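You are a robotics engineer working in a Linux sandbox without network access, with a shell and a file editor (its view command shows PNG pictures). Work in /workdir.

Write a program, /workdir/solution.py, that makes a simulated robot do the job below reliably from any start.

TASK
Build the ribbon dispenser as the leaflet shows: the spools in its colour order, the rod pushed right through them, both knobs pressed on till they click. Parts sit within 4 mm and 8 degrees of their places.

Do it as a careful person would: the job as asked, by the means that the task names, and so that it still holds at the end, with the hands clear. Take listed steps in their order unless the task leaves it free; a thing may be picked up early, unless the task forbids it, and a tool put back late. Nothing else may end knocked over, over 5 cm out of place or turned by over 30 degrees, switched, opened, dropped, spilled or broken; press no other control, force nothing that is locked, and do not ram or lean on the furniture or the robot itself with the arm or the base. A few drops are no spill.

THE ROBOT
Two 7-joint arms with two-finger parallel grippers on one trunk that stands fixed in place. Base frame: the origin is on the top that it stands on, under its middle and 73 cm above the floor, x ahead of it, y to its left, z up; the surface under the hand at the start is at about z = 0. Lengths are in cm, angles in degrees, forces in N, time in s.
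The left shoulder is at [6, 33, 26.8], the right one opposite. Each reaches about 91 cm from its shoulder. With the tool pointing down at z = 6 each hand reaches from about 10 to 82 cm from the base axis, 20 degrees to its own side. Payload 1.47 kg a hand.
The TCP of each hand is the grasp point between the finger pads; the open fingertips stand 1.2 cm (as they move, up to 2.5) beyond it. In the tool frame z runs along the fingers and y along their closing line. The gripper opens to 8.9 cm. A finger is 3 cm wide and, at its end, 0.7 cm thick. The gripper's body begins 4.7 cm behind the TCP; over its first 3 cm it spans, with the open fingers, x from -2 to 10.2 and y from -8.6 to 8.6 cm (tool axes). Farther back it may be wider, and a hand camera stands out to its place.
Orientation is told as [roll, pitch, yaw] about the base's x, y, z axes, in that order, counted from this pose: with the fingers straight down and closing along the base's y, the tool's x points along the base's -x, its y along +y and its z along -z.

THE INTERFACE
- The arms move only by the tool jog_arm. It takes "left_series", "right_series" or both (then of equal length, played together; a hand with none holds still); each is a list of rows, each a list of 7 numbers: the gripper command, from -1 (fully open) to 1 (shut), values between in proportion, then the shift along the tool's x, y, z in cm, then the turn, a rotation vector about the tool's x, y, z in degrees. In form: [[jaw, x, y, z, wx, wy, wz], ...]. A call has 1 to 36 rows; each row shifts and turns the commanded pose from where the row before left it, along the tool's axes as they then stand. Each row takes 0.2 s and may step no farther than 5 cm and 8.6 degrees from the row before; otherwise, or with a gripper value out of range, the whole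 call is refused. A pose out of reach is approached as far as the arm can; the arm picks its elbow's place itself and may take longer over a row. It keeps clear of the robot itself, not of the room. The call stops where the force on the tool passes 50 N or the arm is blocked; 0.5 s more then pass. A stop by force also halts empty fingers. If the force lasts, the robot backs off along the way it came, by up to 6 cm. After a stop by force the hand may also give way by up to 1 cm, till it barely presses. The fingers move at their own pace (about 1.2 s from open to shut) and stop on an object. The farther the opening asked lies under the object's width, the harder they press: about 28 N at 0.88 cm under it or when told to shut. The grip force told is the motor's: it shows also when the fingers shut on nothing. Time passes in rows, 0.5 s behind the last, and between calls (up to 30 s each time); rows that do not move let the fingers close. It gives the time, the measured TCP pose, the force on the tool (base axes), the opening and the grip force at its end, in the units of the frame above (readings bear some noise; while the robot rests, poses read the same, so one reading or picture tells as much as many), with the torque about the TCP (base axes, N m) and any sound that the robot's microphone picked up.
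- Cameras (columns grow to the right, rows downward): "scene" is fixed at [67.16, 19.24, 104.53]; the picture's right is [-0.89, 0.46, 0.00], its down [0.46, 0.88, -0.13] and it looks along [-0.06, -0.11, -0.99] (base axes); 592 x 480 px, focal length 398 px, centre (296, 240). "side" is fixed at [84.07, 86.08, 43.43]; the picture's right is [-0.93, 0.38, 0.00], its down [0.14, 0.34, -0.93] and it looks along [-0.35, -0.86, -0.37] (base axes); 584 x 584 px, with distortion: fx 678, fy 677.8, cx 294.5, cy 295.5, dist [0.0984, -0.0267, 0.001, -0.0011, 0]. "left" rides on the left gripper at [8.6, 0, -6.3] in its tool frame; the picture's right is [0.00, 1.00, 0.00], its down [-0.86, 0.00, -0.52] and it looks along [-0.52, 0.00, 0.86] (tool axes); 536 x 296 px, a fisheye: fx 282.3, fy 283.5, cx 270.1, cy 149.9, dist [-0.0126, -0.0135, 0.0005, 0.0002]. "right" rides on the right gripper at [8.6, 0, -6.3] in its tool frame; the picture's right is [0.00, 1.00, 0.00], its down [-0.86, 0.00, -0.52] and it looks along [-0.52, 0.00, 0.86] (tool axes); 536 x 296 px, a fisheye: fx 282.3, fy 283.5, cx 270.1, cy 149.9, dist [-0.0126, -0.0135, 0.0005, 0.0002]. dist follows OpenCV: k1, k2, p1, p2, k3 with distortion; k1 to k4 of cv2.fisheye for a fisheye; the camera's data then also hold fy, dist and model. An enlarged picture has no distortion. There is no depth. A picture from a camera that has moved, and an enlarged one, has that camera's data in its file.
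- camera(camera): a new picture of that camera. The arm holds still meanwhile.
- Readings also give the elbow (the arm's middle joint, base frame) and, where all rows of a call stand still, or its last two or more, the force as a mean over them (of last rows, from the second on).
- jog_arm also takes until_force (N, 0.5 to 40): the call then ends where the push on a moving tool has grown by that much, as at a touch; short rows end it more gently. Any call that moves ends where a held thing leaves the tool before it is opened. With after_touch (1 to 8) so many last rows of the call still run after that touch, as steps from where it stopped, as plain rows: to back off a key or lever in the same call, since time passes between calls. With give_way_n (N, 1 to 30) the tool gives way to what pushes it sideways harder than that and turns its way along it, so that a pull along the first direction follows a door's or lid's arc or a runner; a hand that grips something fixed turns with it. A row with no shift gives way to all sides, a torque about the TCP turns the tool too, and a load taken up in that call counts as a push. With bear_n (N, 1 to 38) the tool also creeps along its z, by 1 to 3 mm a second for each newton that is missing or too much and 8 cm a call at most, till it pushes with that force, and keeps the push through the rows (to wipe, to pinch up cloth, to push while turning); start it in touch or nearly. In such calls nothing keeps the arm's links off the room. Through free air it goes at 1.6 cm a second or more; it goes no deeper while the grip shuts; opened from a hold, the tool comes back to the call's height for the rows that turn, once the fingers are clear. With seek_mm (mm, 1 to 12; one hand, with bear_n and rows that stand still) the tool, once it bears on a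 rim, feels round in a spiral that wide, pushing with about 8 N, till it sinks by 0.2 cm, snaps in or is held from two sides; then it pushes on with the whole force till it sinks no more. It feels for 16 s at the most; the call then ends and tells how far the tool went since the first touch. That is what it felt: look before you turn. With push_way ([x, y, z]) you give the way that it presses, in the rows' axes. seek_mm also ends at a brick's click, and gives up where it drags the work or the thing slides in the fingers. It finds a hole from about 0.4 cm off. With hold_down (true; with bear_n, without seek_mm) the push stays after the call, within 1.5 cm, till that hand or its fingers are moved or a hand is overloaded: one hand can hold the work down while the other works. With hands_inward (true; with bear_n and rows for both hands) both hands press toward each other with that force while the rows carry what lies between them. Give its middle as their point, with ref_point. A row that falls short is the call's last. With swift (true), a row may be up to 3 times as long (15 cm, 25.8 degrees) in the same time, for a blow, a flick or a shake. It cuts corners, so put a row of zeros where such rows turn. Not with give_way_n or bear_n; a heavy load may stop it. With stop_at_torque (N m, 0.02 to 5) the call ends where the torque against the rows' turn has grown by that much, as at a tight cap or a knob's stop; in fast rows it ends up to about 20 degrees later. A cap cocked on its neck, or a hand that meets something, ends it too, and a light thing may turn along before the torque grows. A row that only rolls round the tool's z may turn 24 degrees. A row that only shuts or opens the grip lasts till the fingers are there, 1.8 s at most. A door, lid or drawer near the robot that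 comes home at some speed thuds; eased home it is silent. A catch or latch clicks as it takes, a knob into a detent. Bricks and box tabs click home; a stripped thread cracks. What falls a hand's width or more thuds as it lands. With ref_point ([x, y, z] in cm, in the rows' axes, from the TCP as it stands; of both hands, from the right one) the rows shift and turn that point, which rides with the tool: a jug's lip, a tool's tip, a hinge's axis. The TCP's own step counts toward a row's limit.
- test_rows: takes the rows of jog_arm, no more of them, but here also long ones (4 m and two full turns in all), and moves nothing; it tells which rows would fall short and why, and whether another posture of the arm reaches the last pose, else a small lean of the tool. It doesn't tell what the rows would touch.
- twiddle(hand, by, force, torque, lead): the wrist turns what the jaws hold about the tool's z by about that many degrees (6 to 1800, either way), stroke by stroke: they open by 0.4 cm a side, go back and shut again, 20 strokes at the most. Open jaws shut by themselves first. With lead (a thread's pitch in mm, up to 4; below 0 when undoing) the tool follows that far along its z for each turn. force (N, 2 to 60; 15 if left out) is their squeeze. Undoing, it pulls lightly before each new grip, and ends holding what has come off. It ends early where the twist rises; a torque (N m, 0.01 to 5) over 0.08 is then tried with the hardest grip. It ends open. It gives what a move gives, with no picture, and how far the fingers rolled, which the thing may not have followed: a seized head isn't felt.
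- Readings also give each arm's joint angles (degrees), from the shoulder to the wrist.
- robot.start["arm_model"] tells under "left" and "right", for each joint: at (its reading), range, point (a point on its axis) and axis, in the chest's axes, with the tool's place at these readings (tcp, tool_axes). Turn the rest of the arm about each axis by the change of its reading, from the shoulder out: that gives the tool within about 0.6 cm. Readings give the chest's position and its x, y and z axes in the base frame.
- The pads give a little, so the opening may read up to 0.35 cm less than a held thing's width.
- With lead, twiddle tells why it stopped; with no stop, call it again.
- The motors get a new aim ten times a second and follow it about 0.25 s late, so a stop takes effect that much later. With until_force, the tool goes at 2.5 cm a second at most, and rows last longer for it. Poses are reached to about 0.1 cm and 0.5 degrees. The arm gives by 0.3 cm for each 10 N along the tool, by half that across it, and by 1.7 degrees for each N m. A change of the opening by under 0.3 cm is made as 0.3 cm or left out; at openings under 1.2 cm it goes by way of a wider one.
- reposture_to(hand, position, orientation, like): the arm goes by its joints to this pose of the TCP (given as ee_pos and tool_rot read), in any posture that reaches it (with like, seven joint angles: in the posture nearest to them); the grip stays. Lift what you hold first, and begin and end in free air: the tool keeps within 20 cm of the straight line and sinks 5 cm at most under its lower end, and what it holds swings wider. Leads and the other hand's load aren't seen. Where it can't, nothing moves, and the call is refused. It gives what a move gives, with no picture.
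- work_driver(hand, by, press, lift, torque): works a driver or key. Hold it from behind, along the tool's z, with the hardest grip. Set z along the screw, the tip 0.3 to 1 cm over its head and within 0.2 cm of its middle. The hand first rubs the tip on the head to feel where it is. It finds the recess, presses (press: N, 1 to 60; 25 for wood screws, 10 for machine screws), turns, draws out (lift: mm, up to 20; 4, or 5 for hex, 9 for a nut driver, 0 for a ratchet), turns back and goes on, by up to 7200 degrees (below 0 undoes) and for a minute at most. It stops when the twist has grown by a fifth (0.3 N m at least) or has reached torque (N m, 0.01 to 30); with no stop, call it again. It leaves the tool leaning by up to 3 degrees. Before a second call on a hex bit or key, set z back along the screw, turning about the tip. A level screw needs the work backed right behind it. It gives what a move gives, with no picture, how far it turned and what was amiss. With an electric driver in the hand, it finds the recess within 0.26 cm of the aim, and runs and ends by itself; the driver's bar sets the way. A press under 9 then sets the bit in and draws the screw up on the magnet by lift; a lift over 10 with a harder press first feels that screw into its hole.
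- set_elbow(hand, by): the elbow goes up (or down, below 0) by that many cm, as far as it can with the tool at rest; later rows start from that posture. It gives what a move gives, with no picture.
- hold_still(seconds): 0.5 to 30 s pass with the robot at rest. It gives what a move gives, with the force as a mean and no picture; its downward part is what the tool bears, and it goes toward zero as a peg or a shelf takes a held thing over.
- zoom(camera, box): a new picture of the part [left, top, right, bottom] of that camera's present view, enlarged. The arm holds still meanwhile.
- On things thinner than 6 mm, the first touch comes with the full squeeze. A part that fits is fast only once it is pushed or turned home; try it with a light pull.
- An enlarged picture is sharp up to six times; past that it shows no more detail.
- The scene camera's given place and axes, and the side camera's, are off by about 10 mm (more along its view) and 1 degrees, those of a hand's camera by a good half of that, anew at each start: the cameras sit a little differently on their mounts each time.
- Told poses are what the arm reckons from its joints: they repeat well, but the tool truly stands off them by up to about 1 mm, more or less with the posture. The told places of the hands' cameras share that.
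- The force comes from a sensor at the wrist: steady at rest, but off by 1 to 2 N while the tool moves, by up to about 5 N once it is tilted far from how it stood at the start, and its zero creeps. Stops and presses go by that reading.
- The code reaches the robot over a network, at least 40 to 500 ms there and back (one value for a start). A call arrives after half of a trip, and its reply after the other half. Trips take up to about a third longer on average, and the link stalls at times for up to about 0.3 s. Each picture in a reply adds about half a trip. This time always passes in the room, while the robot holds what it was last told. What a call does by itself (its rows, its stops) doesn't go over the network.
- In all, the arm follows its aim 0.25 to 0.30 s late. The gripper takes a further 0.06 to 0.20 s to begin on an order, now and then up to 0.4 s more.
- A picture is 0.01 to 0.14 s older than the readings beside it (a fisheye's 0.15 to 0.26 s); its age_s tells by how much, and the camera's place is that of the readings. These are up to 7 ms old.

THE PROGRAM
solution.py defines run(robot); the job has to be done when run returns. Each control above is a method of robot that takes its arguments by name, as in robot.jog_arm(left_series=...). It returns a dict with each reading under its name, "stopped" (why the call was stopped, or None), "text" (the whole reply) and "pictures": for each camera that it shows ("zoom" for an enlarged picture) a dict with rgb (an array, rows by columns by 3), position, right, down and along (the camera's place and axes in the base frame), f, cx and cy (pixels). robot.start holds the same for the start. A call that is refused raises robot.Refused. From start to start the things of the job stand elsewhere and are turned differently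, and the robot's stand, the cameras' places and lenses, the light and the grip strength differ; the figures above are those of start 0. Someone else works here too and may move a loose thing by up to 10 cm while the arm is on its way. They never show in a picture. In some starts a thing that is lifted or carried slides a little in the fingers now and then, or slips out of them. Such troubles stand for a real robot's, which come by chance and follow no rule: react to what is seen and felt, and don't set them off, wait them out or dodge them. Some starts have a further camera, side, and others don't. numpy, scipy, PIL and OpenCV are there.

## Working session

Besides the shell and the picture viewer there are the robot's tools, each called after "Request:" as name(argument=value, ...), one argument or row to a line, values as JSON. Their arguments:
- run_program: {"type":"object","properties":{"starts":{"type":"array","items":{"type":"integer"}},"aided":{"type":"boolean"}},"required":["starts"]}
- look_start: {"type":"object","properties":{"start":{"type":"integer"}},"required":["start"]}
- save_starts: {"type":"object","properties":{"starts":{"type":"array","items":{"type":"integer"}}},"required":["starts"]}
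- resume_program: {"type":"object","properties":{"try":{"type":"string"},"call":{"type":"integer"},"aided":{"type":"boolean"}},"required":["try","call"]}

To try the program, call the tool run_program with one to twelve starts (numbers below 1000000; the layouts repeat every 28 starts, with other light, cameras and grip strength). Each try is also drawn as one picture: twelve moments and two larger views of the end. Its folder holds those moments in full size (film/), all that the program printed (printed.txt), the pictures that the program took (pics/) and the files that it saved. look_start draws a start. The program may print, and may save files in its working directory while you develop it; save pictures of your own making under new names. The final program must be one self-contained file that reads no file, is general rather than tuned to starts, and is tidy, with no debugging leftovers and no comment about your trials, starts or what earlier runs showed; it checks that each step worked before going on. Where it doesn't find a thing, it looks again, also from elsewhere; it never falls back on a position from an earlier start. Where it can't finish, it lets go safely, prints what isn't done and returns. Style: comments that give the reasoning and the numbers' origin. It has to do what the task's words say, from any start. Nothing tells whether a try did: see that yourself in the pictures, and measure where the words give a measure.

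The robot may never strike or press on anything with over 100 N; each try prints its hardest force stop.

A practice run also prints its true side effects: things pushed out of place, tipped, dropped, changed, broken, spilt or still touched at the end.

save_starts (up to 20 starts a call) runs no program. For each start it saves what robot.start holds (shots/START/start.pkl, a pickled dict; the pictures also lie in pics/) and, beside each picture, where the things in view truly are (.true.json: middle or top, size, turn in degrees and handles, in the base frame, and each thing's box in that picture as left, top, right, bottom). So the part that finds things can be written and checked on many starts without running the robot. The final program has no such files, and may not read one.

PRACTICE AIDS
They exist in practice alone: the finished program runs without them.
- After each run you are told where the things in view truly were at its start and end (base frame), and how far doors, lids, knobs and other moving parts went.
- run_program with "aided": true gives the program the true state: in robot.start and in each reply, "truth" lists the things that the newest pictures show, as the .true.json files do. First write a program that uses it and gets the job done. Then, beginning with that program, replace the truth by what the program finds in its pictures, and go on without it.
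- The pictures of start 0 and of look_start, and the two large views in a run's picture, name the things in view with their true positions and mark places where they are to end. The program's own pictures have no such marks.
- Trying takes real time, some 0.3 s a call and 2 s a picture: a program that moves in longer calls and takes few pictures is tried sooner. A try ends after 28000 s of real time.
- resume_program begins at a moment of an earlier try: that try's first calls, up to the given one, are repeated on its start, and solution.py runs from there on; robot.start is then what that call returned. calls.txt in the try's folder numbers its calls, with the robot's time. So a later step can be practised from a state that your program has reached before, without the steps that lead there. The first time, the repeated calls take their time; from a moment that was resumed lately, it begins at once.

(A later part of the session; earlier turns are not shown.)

```bash
cd /workdir && ls && wc -l src/*
```

```text
a.py
a.txt
an1.py
an2.py
an3.py
b.txt
build.sh
dev_aided.py
dev_drop.py
dev_model.py
dev_probe.py
dev_res.py
dev_sc.py
dev_x.py
devlog.py
e1.py
e10.py
e11.py
e12.py
e13.py
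e14.py
e15.py
e16.py
e2.py
e3.py
e4.py
e5.py
e6.py
e7.py
e8.py
e9.py
ed.py
final.sh
fitlib.py
flt.sh
head.txt
leaflets.pkl
lib.py
link2.pkl
m.py
meas1.py
meas2.py
meas3.py
mkres.py
mont.py
off.py
p_base.pkl
pic.py
pics
pre.py
probe.py
runs
shots
solution.py
src
src_ctx4
src_ctx5
src_ctx6
src_ctx7
src_ctx8
src_ctx9
src_old
st1.py
start0
t1.py
t10.py
t11.py
t12.py
t13.py
t14.py
t15.py
t16.py
t17.py
t18.py
t19.py
t2.py
t20.py
t21.py
t22.py
t23.py
t24.py
t25.py
t26.py
t27.py
t28.py
t29.py
t3.py
t30.py
t31.py
t32.py
t33.py
t34.py
t35.py
t36.py
t37.py
t38.py
t39.py
t4.py
t40.py
t41.py
t42.py
t43.py
t5.py
t6.py
t7.py
t8.py
t9.py
v
v.png
    86 src/a_geom.py
   140 src/b_shape.py
   169 src/c_kit.py
   310 src/d_vision.py
   314 src/e_hand.py
   124 src/f_plan.py
   222 src/g_bench.py
   286 src/h_find.py
   530 src/i_job.py
  2181 total
```

```bash
cd /workdir && cat src/i_job.py
```

```text
# --------------------------------------------------------------------------------------------------
# Building
# --------------------------------------------------------------------------------------------------

# Where to aim, in units of what a chamfer takes up: twice straight at the place, then at two rings round it.
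AIMS = [(0, 0)] * 2 + [(radius * np.cos(angle), radius * np.sin(angle)) for radius, first in ((1, 90), (2, 0))
                       for angle in np.radians(first + np.array([0, 180, 60, 240, 120, 300]))]
FIRM_TOUCH = 9    # N: slides a part down a chamfer
CLICK_FORCE = 42  # N: push fits take up to about 35 N; the arm stops itself at 50
PLAY = 0.35       # cm: as far beside its seat a part may be seen; the task allows 0.4
ROD_CLEAR = ROD_LENGTH + 1.8  # with the handle this far out, the tip is in plain sight and clear of the base


class Builder(Finder):
    def __init__(self, robot):
        super().__init__(robot)
        self.leaflet_home = None  # where it is to go back to, if it had to make way

    # ---- Choosing a grasp

    def plan(self, part, start, goal):
        """The hand, the grasp, and the tool's poses for taking the part and for setting it at the goal; or None."""
        def options(hand, frame, grasp):
            tools = [frame @ grasp.tool for frame in part.alike(frame)]
            return [(angle_between(tool[:3, 2], -Z), hand.lean_and_roll(tool)[1], tool) for tool in tools
                    if tool[2, 2] < -0.5 and hand.reaches(tool)]

        def usable(hand, tool, width, margin):
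            if id(tool) not in checked:
                checked[id(tool)] = (
                    self.room(tool, width, part) > 0.1 and self.arm_fits(hand, tool)
                    and all(self.arm_fits(hand, shift(z=up) @ tool @ shift(z=-back)) for up, back in ((5, 0), (0, 5)))
                    and all(self.room(tool @ shift(z=-back), width + margin, part) > 0.1 for back in (0, 1.5, 3, 5)))
            return checked[id(tool)]

        plans, checked = [], {}
        far_end = apply(goal, ROD_LENGTH * Y) if part.kind is RODS else start[:3, 3]
        open_side = self.base.frame[:3, :3] @ part.open_side
        to_seat = np.allclose(goal, self.base.frame @ part.seat)
        for hand, grasp in itertools.product(self.hands, part.kind.grasps):
            # Best are the nearer hand, upright fingers, a wrist far from its stops and a camera with a free view.
            cost = grasp.cost + np.linalg.norm(far_end - hand.shoulder) / 10
            plans += [(cost + (lean0 + lean1) / 10 + abs(roll1 - roll0) / 120 + (max(abs(roll0), abs(roll1)) / 150) ** 4
                       - 0.7 * place[:3, 0] @ open_side, hand, grasp, pick, place)
                      for (lean0, roll0, pick), (lean1, roll1, place)
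                      in itertools.product(options(hand, start, grasp), options(hand, goal, grasp))]
        for cost, hand, grasp, pick, place in sorted(plans, key=lambda plan: plan[0]):
            # Leaning over the spools, the camera would see neither a plate's tenon nor its slot.
            blind = part.kind is PLATES and to_seat and place[:3, 2] @ open_side > 0.4 and place[:3, 0] @ open_side < 0
            if not blind and usable(hand, place, grasp.width, 0.6) and usable(hand, pick, grasp.width, 1.2):
                log('plan', part.name, hand.side, cost, hand.lean_and_roll(pick), hand.lean_and_roll(place), len(plans), len(checked))
                return hand, grasp, pick, place
        return None

    def tool_for(self, hand, part, goal, near):
        """The tool's pose, near the given one, that brings the held part to the goal."""
        return part.nearest_alike(goal, near @ hand.load.frame) @ inverse(hand.load.frame)

    # ---- Close looks

    def measure(self, hand, part, doubt):
        """The part's exact place, from just over it. One view tells depth poorly: doubt is that of its known height."""
        skin = apply(part.frame, part.shape.skin)
        view = hand.look(surroundings(skin[np.linalg.norm((skin - hand.tool[:3, 3])[:, :2], axis=1) < 11], 0.7))
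        fit = best_fit(part.shape, [part.frame], grid(spread(1, 0.1), spread(1, 0.1), spread(doubt, 0.2)), [view],
                       (0.5, 0.5, doubt, 0.3, 0.3, 3), self.things(part), blur=0.08, pivot=pose(part.point))
        log('measure', part.name, fit.quality, fit.point, difference(part.frame, fit.frame))
        if fit.quality < (PLAINLY_SEEN if part.kind is BARS else SEEN):
            raise Mishap(f"the {part.name} isn't where it should be")
        part.frame = fit.frame

    def measure_load(self, hand):
        """How the held part sits. Between the flat pads it can only slide, or turn about their closing line.

        One view hardly tells a shift along the line of sight. So the plainest account is taken that no other clearly
        betters: the part sits as it was taken, or it has slid along the fingers, or it has slid some other way.
        """
        load, round_the_pads = hand.load, grid((-1, 5), (-3, 3), (0, 5))
        view = hand.look(apply(hand.tool, np.vstack([apply(load.frame, load.shape.skin), round_the_pads])))
        held, pivot = hand.tool @ load.frame, hand.tool @ shift(z=1.5)
        tilt = 0.01 if load.shape is ROD else 24  # the gleam on the rod would feign a tilt
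        reach, least = (4, PLAINLY_SEEN) if load.shape is BAR else (1.5, SEEN)
        slack = np.array([0.3, 0.08, 0.3, 0.3, tilt / 8, 0.3])
        frames = [pivot @ turn(Y, angle) @ inverse(pivot) @ held for angle in spread(tilt, 2)]
        fit = Fit(load.shape, held, [view], slack * (1, 1, 0.01, 1, 1, 1), self.things(), 0.15, pivot)
        log(' load', fit.quality, difference(pivot, fit.frame @ inverse(held) @ pivot), hand.width)
        for sideways, inward in ((0.01, 0), (reach, 1.5)):
            if not inward or fit.quality < least + 0.1:
                along = spread(1.5 + inward, 0.1) - inward  # a knock may drive it far in; farther out it would fall
                offsets = grid(spread(sideways, 0.1), [0], along) @ hand.tool[:3, :3].T
                slid = best_fit(load.shape, frames, offsets, [view], slack * (sideways, 1, 1, 1, 1, 1), self.things(),
                                blur=0.08, pivot=pivot)
                if slid.quality > fit.quality + 0.08:
                    log(' slid', slid.quality, difference(pivot, slid.frame @ inverse(held) @ pivot))
                    fit = slid
        if fit.quality < least or not hand.holding:
            raise Mishap("the held part isn't seen between the fingers")
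        load.frame = inverse(hand.tool) @ fit.frame
        return view

    def measure_base(self, hand, views, mark, doubt=0.02):
        """The base has play in its cleats and the mat may creep: its place anew, and its heading, in doubt by so much.

        The mark is what is looked for: the base itself, or a part that sits on it without play.
        """
        screens = self.things(mark) + ([Thing(hand.load.shape, hand.tool @ hand.load.frame)] if hand.load else [])
        slack, pivot = (0.05, 0.05, 1e-4, 1e-4, 1e-4, doubt), pose(hand.tool[:3, 3])
        guess = hand.base @ inverse(self.base.frame) @ mark.frame
        fit = Fit(mark.shape, guess, views, slack, screens, 0.07, pivot)
        frames = [pivot @ turn(Z, spin) @ inverse(pivot) @ guess for spin in spread(2 * doubt, 0.25)]
        moved = best_fit(mark.shape, frames, grid(spread(0.6, 0.04), spread(0.6, 0.04), [0]), views, slack, screens,
                         blur=0.03, pivot=pivot)
        log(' base', fit.quality, fit.count, difference(guess, fit.frame)[[0, 1, 5]], moved.quality, difference(guess, moved.frame)[[0, 1, 5]])
        if moved.quality > fit.quality + max(0.03, 12 / (fit.count + 1)):  # a dozen points may agree by chance
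            fit = moved
        if fit.quality > SEEN:
            self.move_base(fit.frame @ inverse(guess))
        elif fit.quality < 0.2 and fit.count > 80:
            raise Mishap("the base isn't where it was")

    # ---- Taking and setting down

    def pick(self, hand, part, grasp, tool):
        hand.opening = grasp.width + 1.2
        self.travel(hand, tool @ shift(z=-5), then=tool)
        before = part.frame
        self.measure(hand, part, 0.02)
        tool = part.nearest_alike(part.frame, before) @ inverse(before) @ tool
        stopped = (hand.feel(tool @ shift(z=-4), tool @ shift(z=-0.6), force=6, step=0.5)
                   or hand.feel(tool, force=6, step=0.2))
        log(' at', stopped, difference(tool, hand.tool), hand.force)
        if apart(hand.tool, tool)[0] > 0.4:
            raise Mishap(f"the fingers met something on the way to the {part.name}")
        if stopped:  # on the mat
            hand.move(shift(z=0.15) @ hand.tool)
        hand.set_opening(grasp.width - 1.0)
        log(' grip', hand.width, hand.force)
        if not -0.4 < hand.width - grasp.width < 0.2:  # the pads give
            hand.set_opening(grasp.width + 1.2)
            raise Mishap(f"the fingers missed the {part.name}")
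        hand.load, part.frame = Thing(part.shape, inverse(hand.tool) @ part.frame), None

    def lift(self, hand, part):
        if hand.feel(shift(z=2.5) @ hand.aim, force=FIRM_TOUCH + 3, step=0.5):
            self.let_go(hand, part)
            raise Mishap(f"the {part.name} is stuck")

    def lower(self, hand, part, seat, place):
        """Sets the held part into its pocket or on to its pins: by sight, and then by feel."""
        def height():
            return part.off(hand.tool @ hand.load.frame, hand.base @ seat)[1]

        up, lever = shift(z=part.kind.hover), part.shape.bounds.half.max()
        # Once the bar is on, it hides the base near the pins and serves as the mark instead.
        mark = next((other for other in self.parts if other.kind is BARS and other.done), self.base)
        place = self.tool_for(hand, part, hand.base @ seat, place)
        self.travel(hand, shift(z=1.5) @ up @ place, then=place)
        for x, y in AIMS:
            if hand.feel(up @ place, force=6, step=0.4):  # it has slid down in the fingers
                hand.move(shift(z=0.7) @ hand.tool)
            self.measure_base(hand, [self.measure_load(hand), hand.look()], mark)
            goal = hand.base @ shift(0.13 * x, 0.13 * y) @ seat @ turn(Z, 0.5 * x * np.sign(y))
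            place = self.tool_for(hand, part, goal, place)
            hand.settle(up @ place, lever)
            log(' hover', difference(up @ place, hand.tool))
            touched = hand.feel(shift(z=-0.3 - part.kind.hover) @ hand.aim, force=LIGHT_TOUCH, step=0.15)
            log(' down', touched, height(), difference(place, hand.tool), hand.force)
            if height() > 0.2:
                hand.press(FIRM_TOUCH, floor=place[2, 3] + 0.2)
                self.measure_load(hand)
                log(' pressed', height())
            elif not touched:
                self.measure_load(hand)
            if height() < part.kind.caught:
                return
        raise Mishap(f"the {part.name} doesn't go in")

    def fingers_over(self, hand, point, yaw, opening):
        """Brings the fingertips over the point, closing across this heading; gives the tool's pose for touching it."""
        tools = [pose(point + fingertip(opening) * Z) @ turn(Z, yaw + side) @ FINGERS_DOWN for side in (0, 180)]
        tool = min(filter(hand.reaches, tools), key=lambda tool: abs(hand.lean_and_roll(tool)[1]), default=tools[0])
        hand.opening = opening
        self.travel(hand, shift(z=2.5) @ tool)
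        hand.set_opening(opening)
        return tool

    def let_go(self, hand, part):
        part.frame, hand.load = hand.tool @ hand.load.frame, None
        hand.set_opening(hand.width + 0.65)
        hand.move(hand.tool @ shift(z=-5), step=1.0)

    # ---- The rod

    def strung(self, frame):
        """The spools and plates that a rod in this pose passes through."""
        return [part for part in self.parts if part.kind in (SPOOLS, PLATES) and part.frame is not None
                and Thing(ROD, frame).distance(part.point[None]) < 1.2]

    def point_rod(self, hand, tip):
        """Notes that the held rod, turned about its handle's middle, points at this place."""
        handle = hand.load.frame @ shift(y=1.2)
        hand.load.frame = handle @ swing(-Y, apply(inverse(hand.tool @ handle), tip)) @ shift(y=-1.2)

    def sight_tip(self, hand, rod):
        """The rod's tip is out of its own hand's sight, so the other hand looks how it stands to the first hole.

        The rod may have tipped in the fingers, as far as down to the mat.
        """
        helper, plate = next(other for other in self.hands if other is not hand), self.parts[self.parts.index(rod) - 1]
        held = helper.base @ inverse(hand.base) @ hand.tool @ hand.load.frame
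        tip = held @ shift(y=-ROD_LENGTH)
        views = [helper.look(apply(tip, grid((-2, 2), (-3.5, 2), (-3.5, 2.5))))
                 for yaws, pitches in (((30, 15, 45, 150), (20, 5)), ((100, 80, 120, 150), (0, -15)))
                 if self.go_and_see(helper, apply(tip, -0.6 * Y), self.yaws(*yaws), pitches, 19, alone=False)]
        self.park(helper)
        if len(views) < 2:
            return
        hole = best_fit(PLATE, [helper.base @ plate.seat], grid(*[spread(0.3, 0.06)] * 3), views,
                        (0.1, 0.1, 0.1, 0.3, 0.3, 0.3), self.things(plate), blur=0.05)
        seen = best_fit(ROD_TIP, [held @ turn(X, tilt) @ shift(y=-ROD_LENGTH) for tilt in spread(8, 2)],
                        grid(spread(1, 0.1), spread(0.5, 0.1), spread(0.5, 0.1)) @ tip[:3, :3].T, views,
                        (0.2, 0.2, 0.2, 0.1, 0.1, 0.1), self.things(), blur=0.06, tries=5)
        log(' tip', hole.quality, difference(helper.base @ plate.seat, hole.frame)[:3], seen.quality, difference(tip, seen.frame)[:3])
        for k, view in enumerate(views): save_view(view, [hole, seen], f'tip{self.robot.n}_{k}')
        if min(hole.quality, seen.quality) < SEEN:
            raise Mishap("the rod's tip isn't seen before the first hole")
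        self.point_rod(hand, (hand.base @ plate.seat)[:3, 3] + seen.point - hole.point)

    def thread(self, hand, rod, place):
        """Pushes the rod through the row, a hand's width at a time, till its handle meets the plate.

        It goes in without force. Where it doesn't, it is drawn right out and aimed anew.
        """
        def ends():
            """The handle and the tip, from the mouth of the first hole: y is outward along the axis."""
            return apply(inverse(hand.base @ rod.seat) @ hand.tool @ hand.load.frame, [0 * Y, -ROD_LENGTH * Y])

        def tool(out, x=0, z=0):
            """With the handle on the axis and that far out, and the tip that far aside."""
            goal = hand.base @ rod.seat @ shift(y=out) @ swing(-Y, np.array([x, -ROD_LENGTH, z]))
            return self.tool_for(hand, rod, goal, place)

        if not self.strung(hand.tool @ hand.load.frame):
            self.lift(hand, rod)
            self.travel(hand, tool(ROD_CLEAR + 1))
< truncated lines 246-255 >
...self.sight_tip(hand, rod)
                elif tip[2] < -0.2:  # the holes bear it up
                    self.point_rod(hand, apply(hand.base @ rod.seat, (*tip[:2], -0.2)))
                out = ends()[0][1]
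                blocked = hand.feel(tool(out, *aim), tool(max(out - 8, 0.8), *aim),
                                    force=LIGHT_TOUCH + misses / 2, step=0.2)
                log(' push', blocked, ends().round(2).tolist(), hand.force)
            if ends()[0][1] <= 1.2:  # the tip is out of the far plate
                hand.feel(tool(-0.25, *aim), force=LIGHT_TOUCH, step=0.06)
                log(' push', 'end', ends().round(2).tolist(), hand.force)
            if ends()[0][1] < 0.2:
                return
            self.unthread(hand)
        raise Mishap("the rod doesn't go through")

    def unthread(self, hand):
        """Draws the held rod back along itself, out of all that it passes through."""
        rod = hand.tool @ hand.load.frame
        if parts := self.strung(rod):
            way = ROD_CLEAR + max(apply(inverse(rod), part.point)[1] + part.shape.bounds.half[1] for part in parts)
            end = pose(way * rod[:3, 1]) @ hand.aim
            # Where it binds in a hole, a steady pull would drag the mat along; short tugs gain a mm or two each.
            while all(hand.feel(end, force=LIGHT_TOUCH + 2, step=0.5) for _ in range(10)):
                before, way = way, apart(hand.tool, end)[0]
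                if way > before - 0.5:
                    raise Mishap("the rod is stuck")

    # ---- A fallen leaflet that overhangs the work

    def make_way(self):
        """Slides it a hand's width, down the middle of the ways that are free. False if that is no remedy."""
        if self.leaflet_home is not None or not fallen(self.leaflet[0].frame):
            return False
        skin = np.vstack([apply(thing.frame, thing.shape.skin) for thing in self.leaflet])
        others = [*self.things(*self.leaflet), Thing(UNCHARTED, self.base.frame),
                  *[Thing(part.shape, self.base.frame @ part.seat) for part in self.parts]]
        ways = [way for way in (turn(Z, yaw)[:3, 0] for yaw in range(0, 360, 10))
                if all(other.distance(skin + step * way) > other.distance(skin, upto=0.8) - 0.3
                       for step in range(1, 10) for other in others)]
        if ways:
            board, way = self.leaflet[0].frame, unit(sum(ways))
            self.leaflet_home = pose(3 * way) @ board  # short of what it lay against, and within the 5 cm allowed
            self.slide_leaflet(pose(9 * way) @ board)
        return bool(ways)

    def slide_leaflet(self, goal):
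        """With the fingers astride its ridge and bearing on it lightly, till it is seen at the goal.

        It may slew on the way, so it is led by the end that is near the work.
        """
        for _ in range(6):
            board = self.leaflet[0].frame
            yaw, way = heading(board[:3, 1]), (goal - board)[:3, 3] * (1, 1, 0)
            log('slide', way, yaw)
            if np.linalg.norm(way) < 1.2:
                return
            ridge = apply(board @ LEAFLET_TO_FOOT, [-12 * Y, 12 * Y])
            spot = ridge[np.linalg.norm(ridge - self.base.point, axis=1).argmin()]
            hand, middle = self.nearest_hand(spot), pose(board[:3, 3])
            tool = self.fingers_over(hand, spot, yaw, opening=2.0)
            hand.feel(shift(z=-3.5) @ tool, force=LIGHT_TOUCH)
            log(' ridge', hand.tool[:3, 3] - tool[:3, 3], hand.force)
            end = pose(way) @ middle @ turn(Z, heading(goal[:3, 1]) - yaw) @ inverse(middle) @ hand.aim
            hand.jog([*np.zeros((8, 6)), *hand.steps_to([end], 0.4)], bear_n=6)  # the push builds up in the still rows
            log(' slid', hand.tool[:3, 3] - tool[:3, 3], hand.force)
            self.set_leaflet(shift(*(hand.tool - tool)[:2, 3]) @ board)
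            hand.set_opening(5.0)
            hand.move(shift(z=5) @ hand.tool, step=1.0)
            next(self.surveys())
        raise Mishap("the leaflet doesn't slide as it should")

    # ---- One part from its place to its seat

    def carry(self, part):
        lock = {SPOOLS: RODS, PLATES: RODS, BARS: KNOBS}.get(part.kind)
        if any(other.done and other.kind is lock for other in self.parts):
            raise Lost(f"the {part.name} sits askew and is locked in")
        seat, (hand, grasp, tool, place) = self.next_move(part)
        self.pick(hand, part, grasp, tool)
        if part.kind is RODS and seat is part.seat:
            self.thread(hand, part, place)
            self.let_go(hand, part)
        else:
            self.lift(hand, part)
            self.lower(hand, part, seat, place)
            self.let_go(hand, part)
            part.frame = part.nearest_alike(hand.base @ seat, part.frame)
            self.measure(hand, part, part.kind.caught)

    def next_move(self, part):
        """To its seat or, where no grasp serves both places, to a free place from which it can be taken further."""
        base, homes = self.base.frame, self.free_homes(part)
        for place in [part.seat, *homes]:
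            if plan := self.plan(part, part.frame, base @ place):
                return place, plan
        for place in self.open_places(part) if self.plan(part, part.frame, part.frame) else ():
            plan = self.plan(part, part.frame, base @ place)
            if plan and any(self.plan(part, base @ place, base @ further) for further in [part.seat, *homes]):
                return place, plan
        if any(other.home is not None and apart(base @ other.home, part.frame)[0] < 0.5 for other in self.parts):
            if not self.make_way():
                raise Lost(f"the {part.name} or its place is out of reach")
            return self.next_move(part)
        self.shove(part)
        raise Mishap(f"no grasp for the {part.name} where it lay")

    def shove(self, part):
        """With shut fingers, pushes a part that lies too near something out into the open."""
        def room(offset):
            return min(thing.distance(skin + offset + 0.3 * Z, 3) for thing in self.things(part))

        def free(tool):
            return hand.reaches(tool) and self.room(tool, 0, part) > 0.1 and self.arm_fits(hand, tool)

        hand, skin = self.nearest_hand(part.point), apply(part.frame, part.shape.skin)
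        middle = (skin.min(0) + skin.max(0)) / 2
        pushes = [length * turn(Z, yaw)[:3, 0] for length in (4, 8, 12) for yaw in self.yaws(*range(0, 360, 15))]
        pushes = [push for push in pushes if all(room(offset) > -0.15 for offset in np.linspace(0, push, 9)[1:])]
        pushes.sort(key=room, reverse=True)
        outward = unit(np.cross(middle - hand.shoulder, Z))  # leaning about this, the fingers reach farther
        for lean, push, aside, roll in itertools.product((0, 30), pushes, (0, -1.2, 1.2), (90, -90)):
            behind = turn(Z, heading(push)) @ shift(((skin - middle) @ unit(push)).min() - 1.5, aside) @ turn(Z, roll)
            start = (pose(middle + behind[:3, 3]) @ turn(outward, lean)
                     @ pose((fingertip(0) - 0.05) * Z, behind[:3, :3]) @ FINGERS_DOWN)
            if all(free(pose(offset) @ start) for offset in np.linspace(0, push, 9)):
                hand.opening = 0
                self.travel(hand, shift(z=5) @ start, then=start)
                hand.set_opening(0)
                hand.feel(start, pose(push) @ start, force=LIGHT_TOUCH + 1)
                return

    def free_homes(self, part):
        """Where parts of its kind lay at first and none lies now."""
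        kin = [other for other in self.parts if other.kind is part.kind]
        taken = [other.point for other in kin if other.frame is not None]
        return [other.home for other in sorted(kin, key=lambda other: other is not part) if other.home is not None
                and all(np.linalg.norm((self.base.frame @ other.home)[:3, 3] - point) > 1.5 for point in taken)][:3]

    def open_places(self, part):
        """A dozen ways for it to lie on the most open spot of the mat."""
        spots = grid(range(0, 18, 2), range(-30, 31, 2), [-BASE_HEIGHT])
        room = np.min([thing.distances(apply(self.base.frame, spots)) for thing in self.things(part)], axis=0)
        return [pose(spots[room.argmax()]) @ rest for rest in part.kind.rests[::len(part.kind.rests) // 13 + 1]]

    def caught(self, part):
        """Whether it stands in its seat, though perhaps not all the way down."""
        beside, over = part.off(part.frame, self.base.frame @ part.seat)
        log(' off', part.name, beside, over)
        return beside < PLAY and over < part.kind.caught + 0.1

    def press_home(self, part, force):
        """With shut fingers on its top; their height tells whether it is down."""
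        hand = self.nearest_hand(part.point)
        top = apply(hand.base @ part.seat, part.shape.painted.mean(0) * (1, 1, 0)
                    + (part.shape.bounds.centre + part.shape.bounds.half) * Z)
        tool = self.fingers_over(hand, top, heading(hand.base[:3, 0]), opening=0)
        hand.feel(shift(z=-0.5) @ tool, force=LIGHT_TOUCH, step=0.2)
        log(' top', hand.tool[2, 3] - tool[2, 3], hand.force)
        if hand.tool[2, 3] < tool[2, 3] + part.kind.caught + 0.1:
            hand.press(force, floor=tool[2, 3] - 0.5)
        over = hand.tool[2, 3] - tool[2, 3]
        log(' top', over, hand.clicks)
        hand.move(shift(z=4) @ tool, step=1.0)
        if abs(over) > 0.3:
            raise Mishap(f"the {part.name} isn't home")

    def install(self, part, sure=True):
        clicks = sum(hand.clicks for hand in self.hands)
        for attempt in range(7):
            log('==', part.name, attempt, 'call', self.robot.n, 't', self.robot.t)
            try:
                if not sure or part.frame is None:
                    self.locate(part)
                if not self.caught(part):
                    self.carry(part)
                if not self.caught(part):
                    raise Mishap(f"the {part.name} isn't in its place yet")
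                if part.kind is KNOBS:
                    self.press_home(part, CLICK_FORCE)
                    if sum(hand.clicks for hand in self.hands) == clicks:
                        self.press_home(part, CLICK_FORCE + 3)
                elif part.kind is BARS or part.off(part.frame, self.base.frame @ part.seat)[1] > 0.25:
                    self.press_home(part, FIRM_TOUCH + 3 * attempt)
                part.frame, part.done = self.base.frame @ part.seat, True
                return
            except (Mishap, self.robot.Refused) as mishap:
                log('MISHAP', mishap, self.robot.n)
                print(f"{part.name}: {mishap}")
                self.free_hands(part)
                sure = False
        raise Lost(f"the {part.name} can't be put in its place")

    def put_back(self, hand, part):
        for place in self.free_homes(part) + self.open_places(part):
            tool = self.tool_for(hand, part, hand.base @ place, hand.tool)
            if hand.reaches(tool) and self.arm_fits(hand, tool) and self.room(tool, hand.width + 0.6) > 0.1:
                return self.lower(hand, part, place, tool)

    def free_hands(self, part):
        """After a mishap: sets down what is still held, and rises out of the work."""
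        for hand in self.hands:
            with contextlib.suppress(Mishap, self.robot.Refused):
                if hand.load and hand.holding:
                    if part.kind is RODS:
                        self.unthread(hand)
                    self.lift(hand, part)
                    self.put_back(hand, part)
            with contextlib.suppress(Mishap, self.robot.Refused):
                if hand.load and hand.holding:
                    hand.feel(shift(z=-hand.tool[2, 3]) @ hand.tool, force=LIGHT_TOUCH)
            with contextlib.suppress(Mishap, self.robot.Refused):
                if hand.load:
                    self.let_go(hand, part)
                elif hand not in self.away:
                    hand.move(hand.tool @ shift(z=-4), step=1.0)

    # ---- The whole job

    def inspect(self, parts):
        """Looks along the base, takes its pose anew, and gives those of the parts that aren't seen in their seats."""
        hand, views = self.nearest_hand(apply(self.base.frame, ROD_LENGTH * Y)), []
        for y, yaw in ((-9, -35), (0, 0), (9, 35)):
            spot = apply(hand.base, (2, y, 1))
            if self.go_and_see(hand, spot, self.yaws(yaw, 0, -70, -110), (0, -20), 22):
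                views.append(hand.look(apply(hand.base, grid((-4, 7), (y - 7, y + 7), [1]))))
        self.measure_base(hand, views, self.base, doubt=0.5)
        doubtful = []
        for part in parts:
            goal, slack, screens = hand.base @ part.seat, (0.2, 0.2, 0.2, 1, 1, 1), self.things(part)
            offsets = grid(spread(0.3, 0.1), spread(1.5 if part.kind is RODS else 0.3, 0.1), spread(0.3, 0.1))
            fit = max(Fit(part.shape, goal, views, slack, screens),
                      best_fit(part.shape, [goal], offsets @ goal[:3, :3].T, views, slack, screens, blur=0.08, tries=1),
                      key=lambda fit: fit.quality)
            log(' inspect', part.name, fit.quality, fit.count, part.off(fit.frame, goal))
            if fit.quality < SEEN or max(part.off(fit.frame, goal)) > PLAY:
                doubtful.append(part)
        return doubtful

    def build(self):
        """In the leaflet's order, with a look at the work before the rod, after it, and at the end."""
        rod = next(index for index, part in enumerate(self.parts) if part.kind is RODS)
        for stage in (self.parts[:rod], [self.parts[rod]], self.parts):
            for part in stage:
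                if not part.done:
                    self.install(part)
            for part in self.inspect(stage):
                part.done = False
                self.install(part, sure=False)

    def tidy_up(self):
        chores = [functools.partial(self.park, hand) for hand in self.hands]
        if self.leaflet_home is not None:
            chores.insert(0, functools.partial(self.slide_leaflet, self.leaflet_home))
        for chore in chores:
            try:
                chore()
            except (Lost, Mishap, self.robot.Refused) as trouble:
                print(f"Not tidied up: {trouble}")


def run(robot):
    robot = Spy(robot)
    builder = Builder(robot)
    try:
        try:
            builder.take_stock()
        except (Mishap, robot.Refused) as mishap:
            print(f"Looking again: {mishap}")
            builder.take_stock()
        builder.build()
    except (Lost, Mishap, robot.Refused) as trouble:
        print(f"Stopped: {trouble}")
    builder.tidy_up()
    left = [part.name for part in builder.parts if not part.done] if builder.parts else ["all of it"]
    print(f"Not done: {', '.join(left)}." if left else "The dispenser is built.")
    log('END', robot.n, robot.t, [h.clicks for h in builder.hands])
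```

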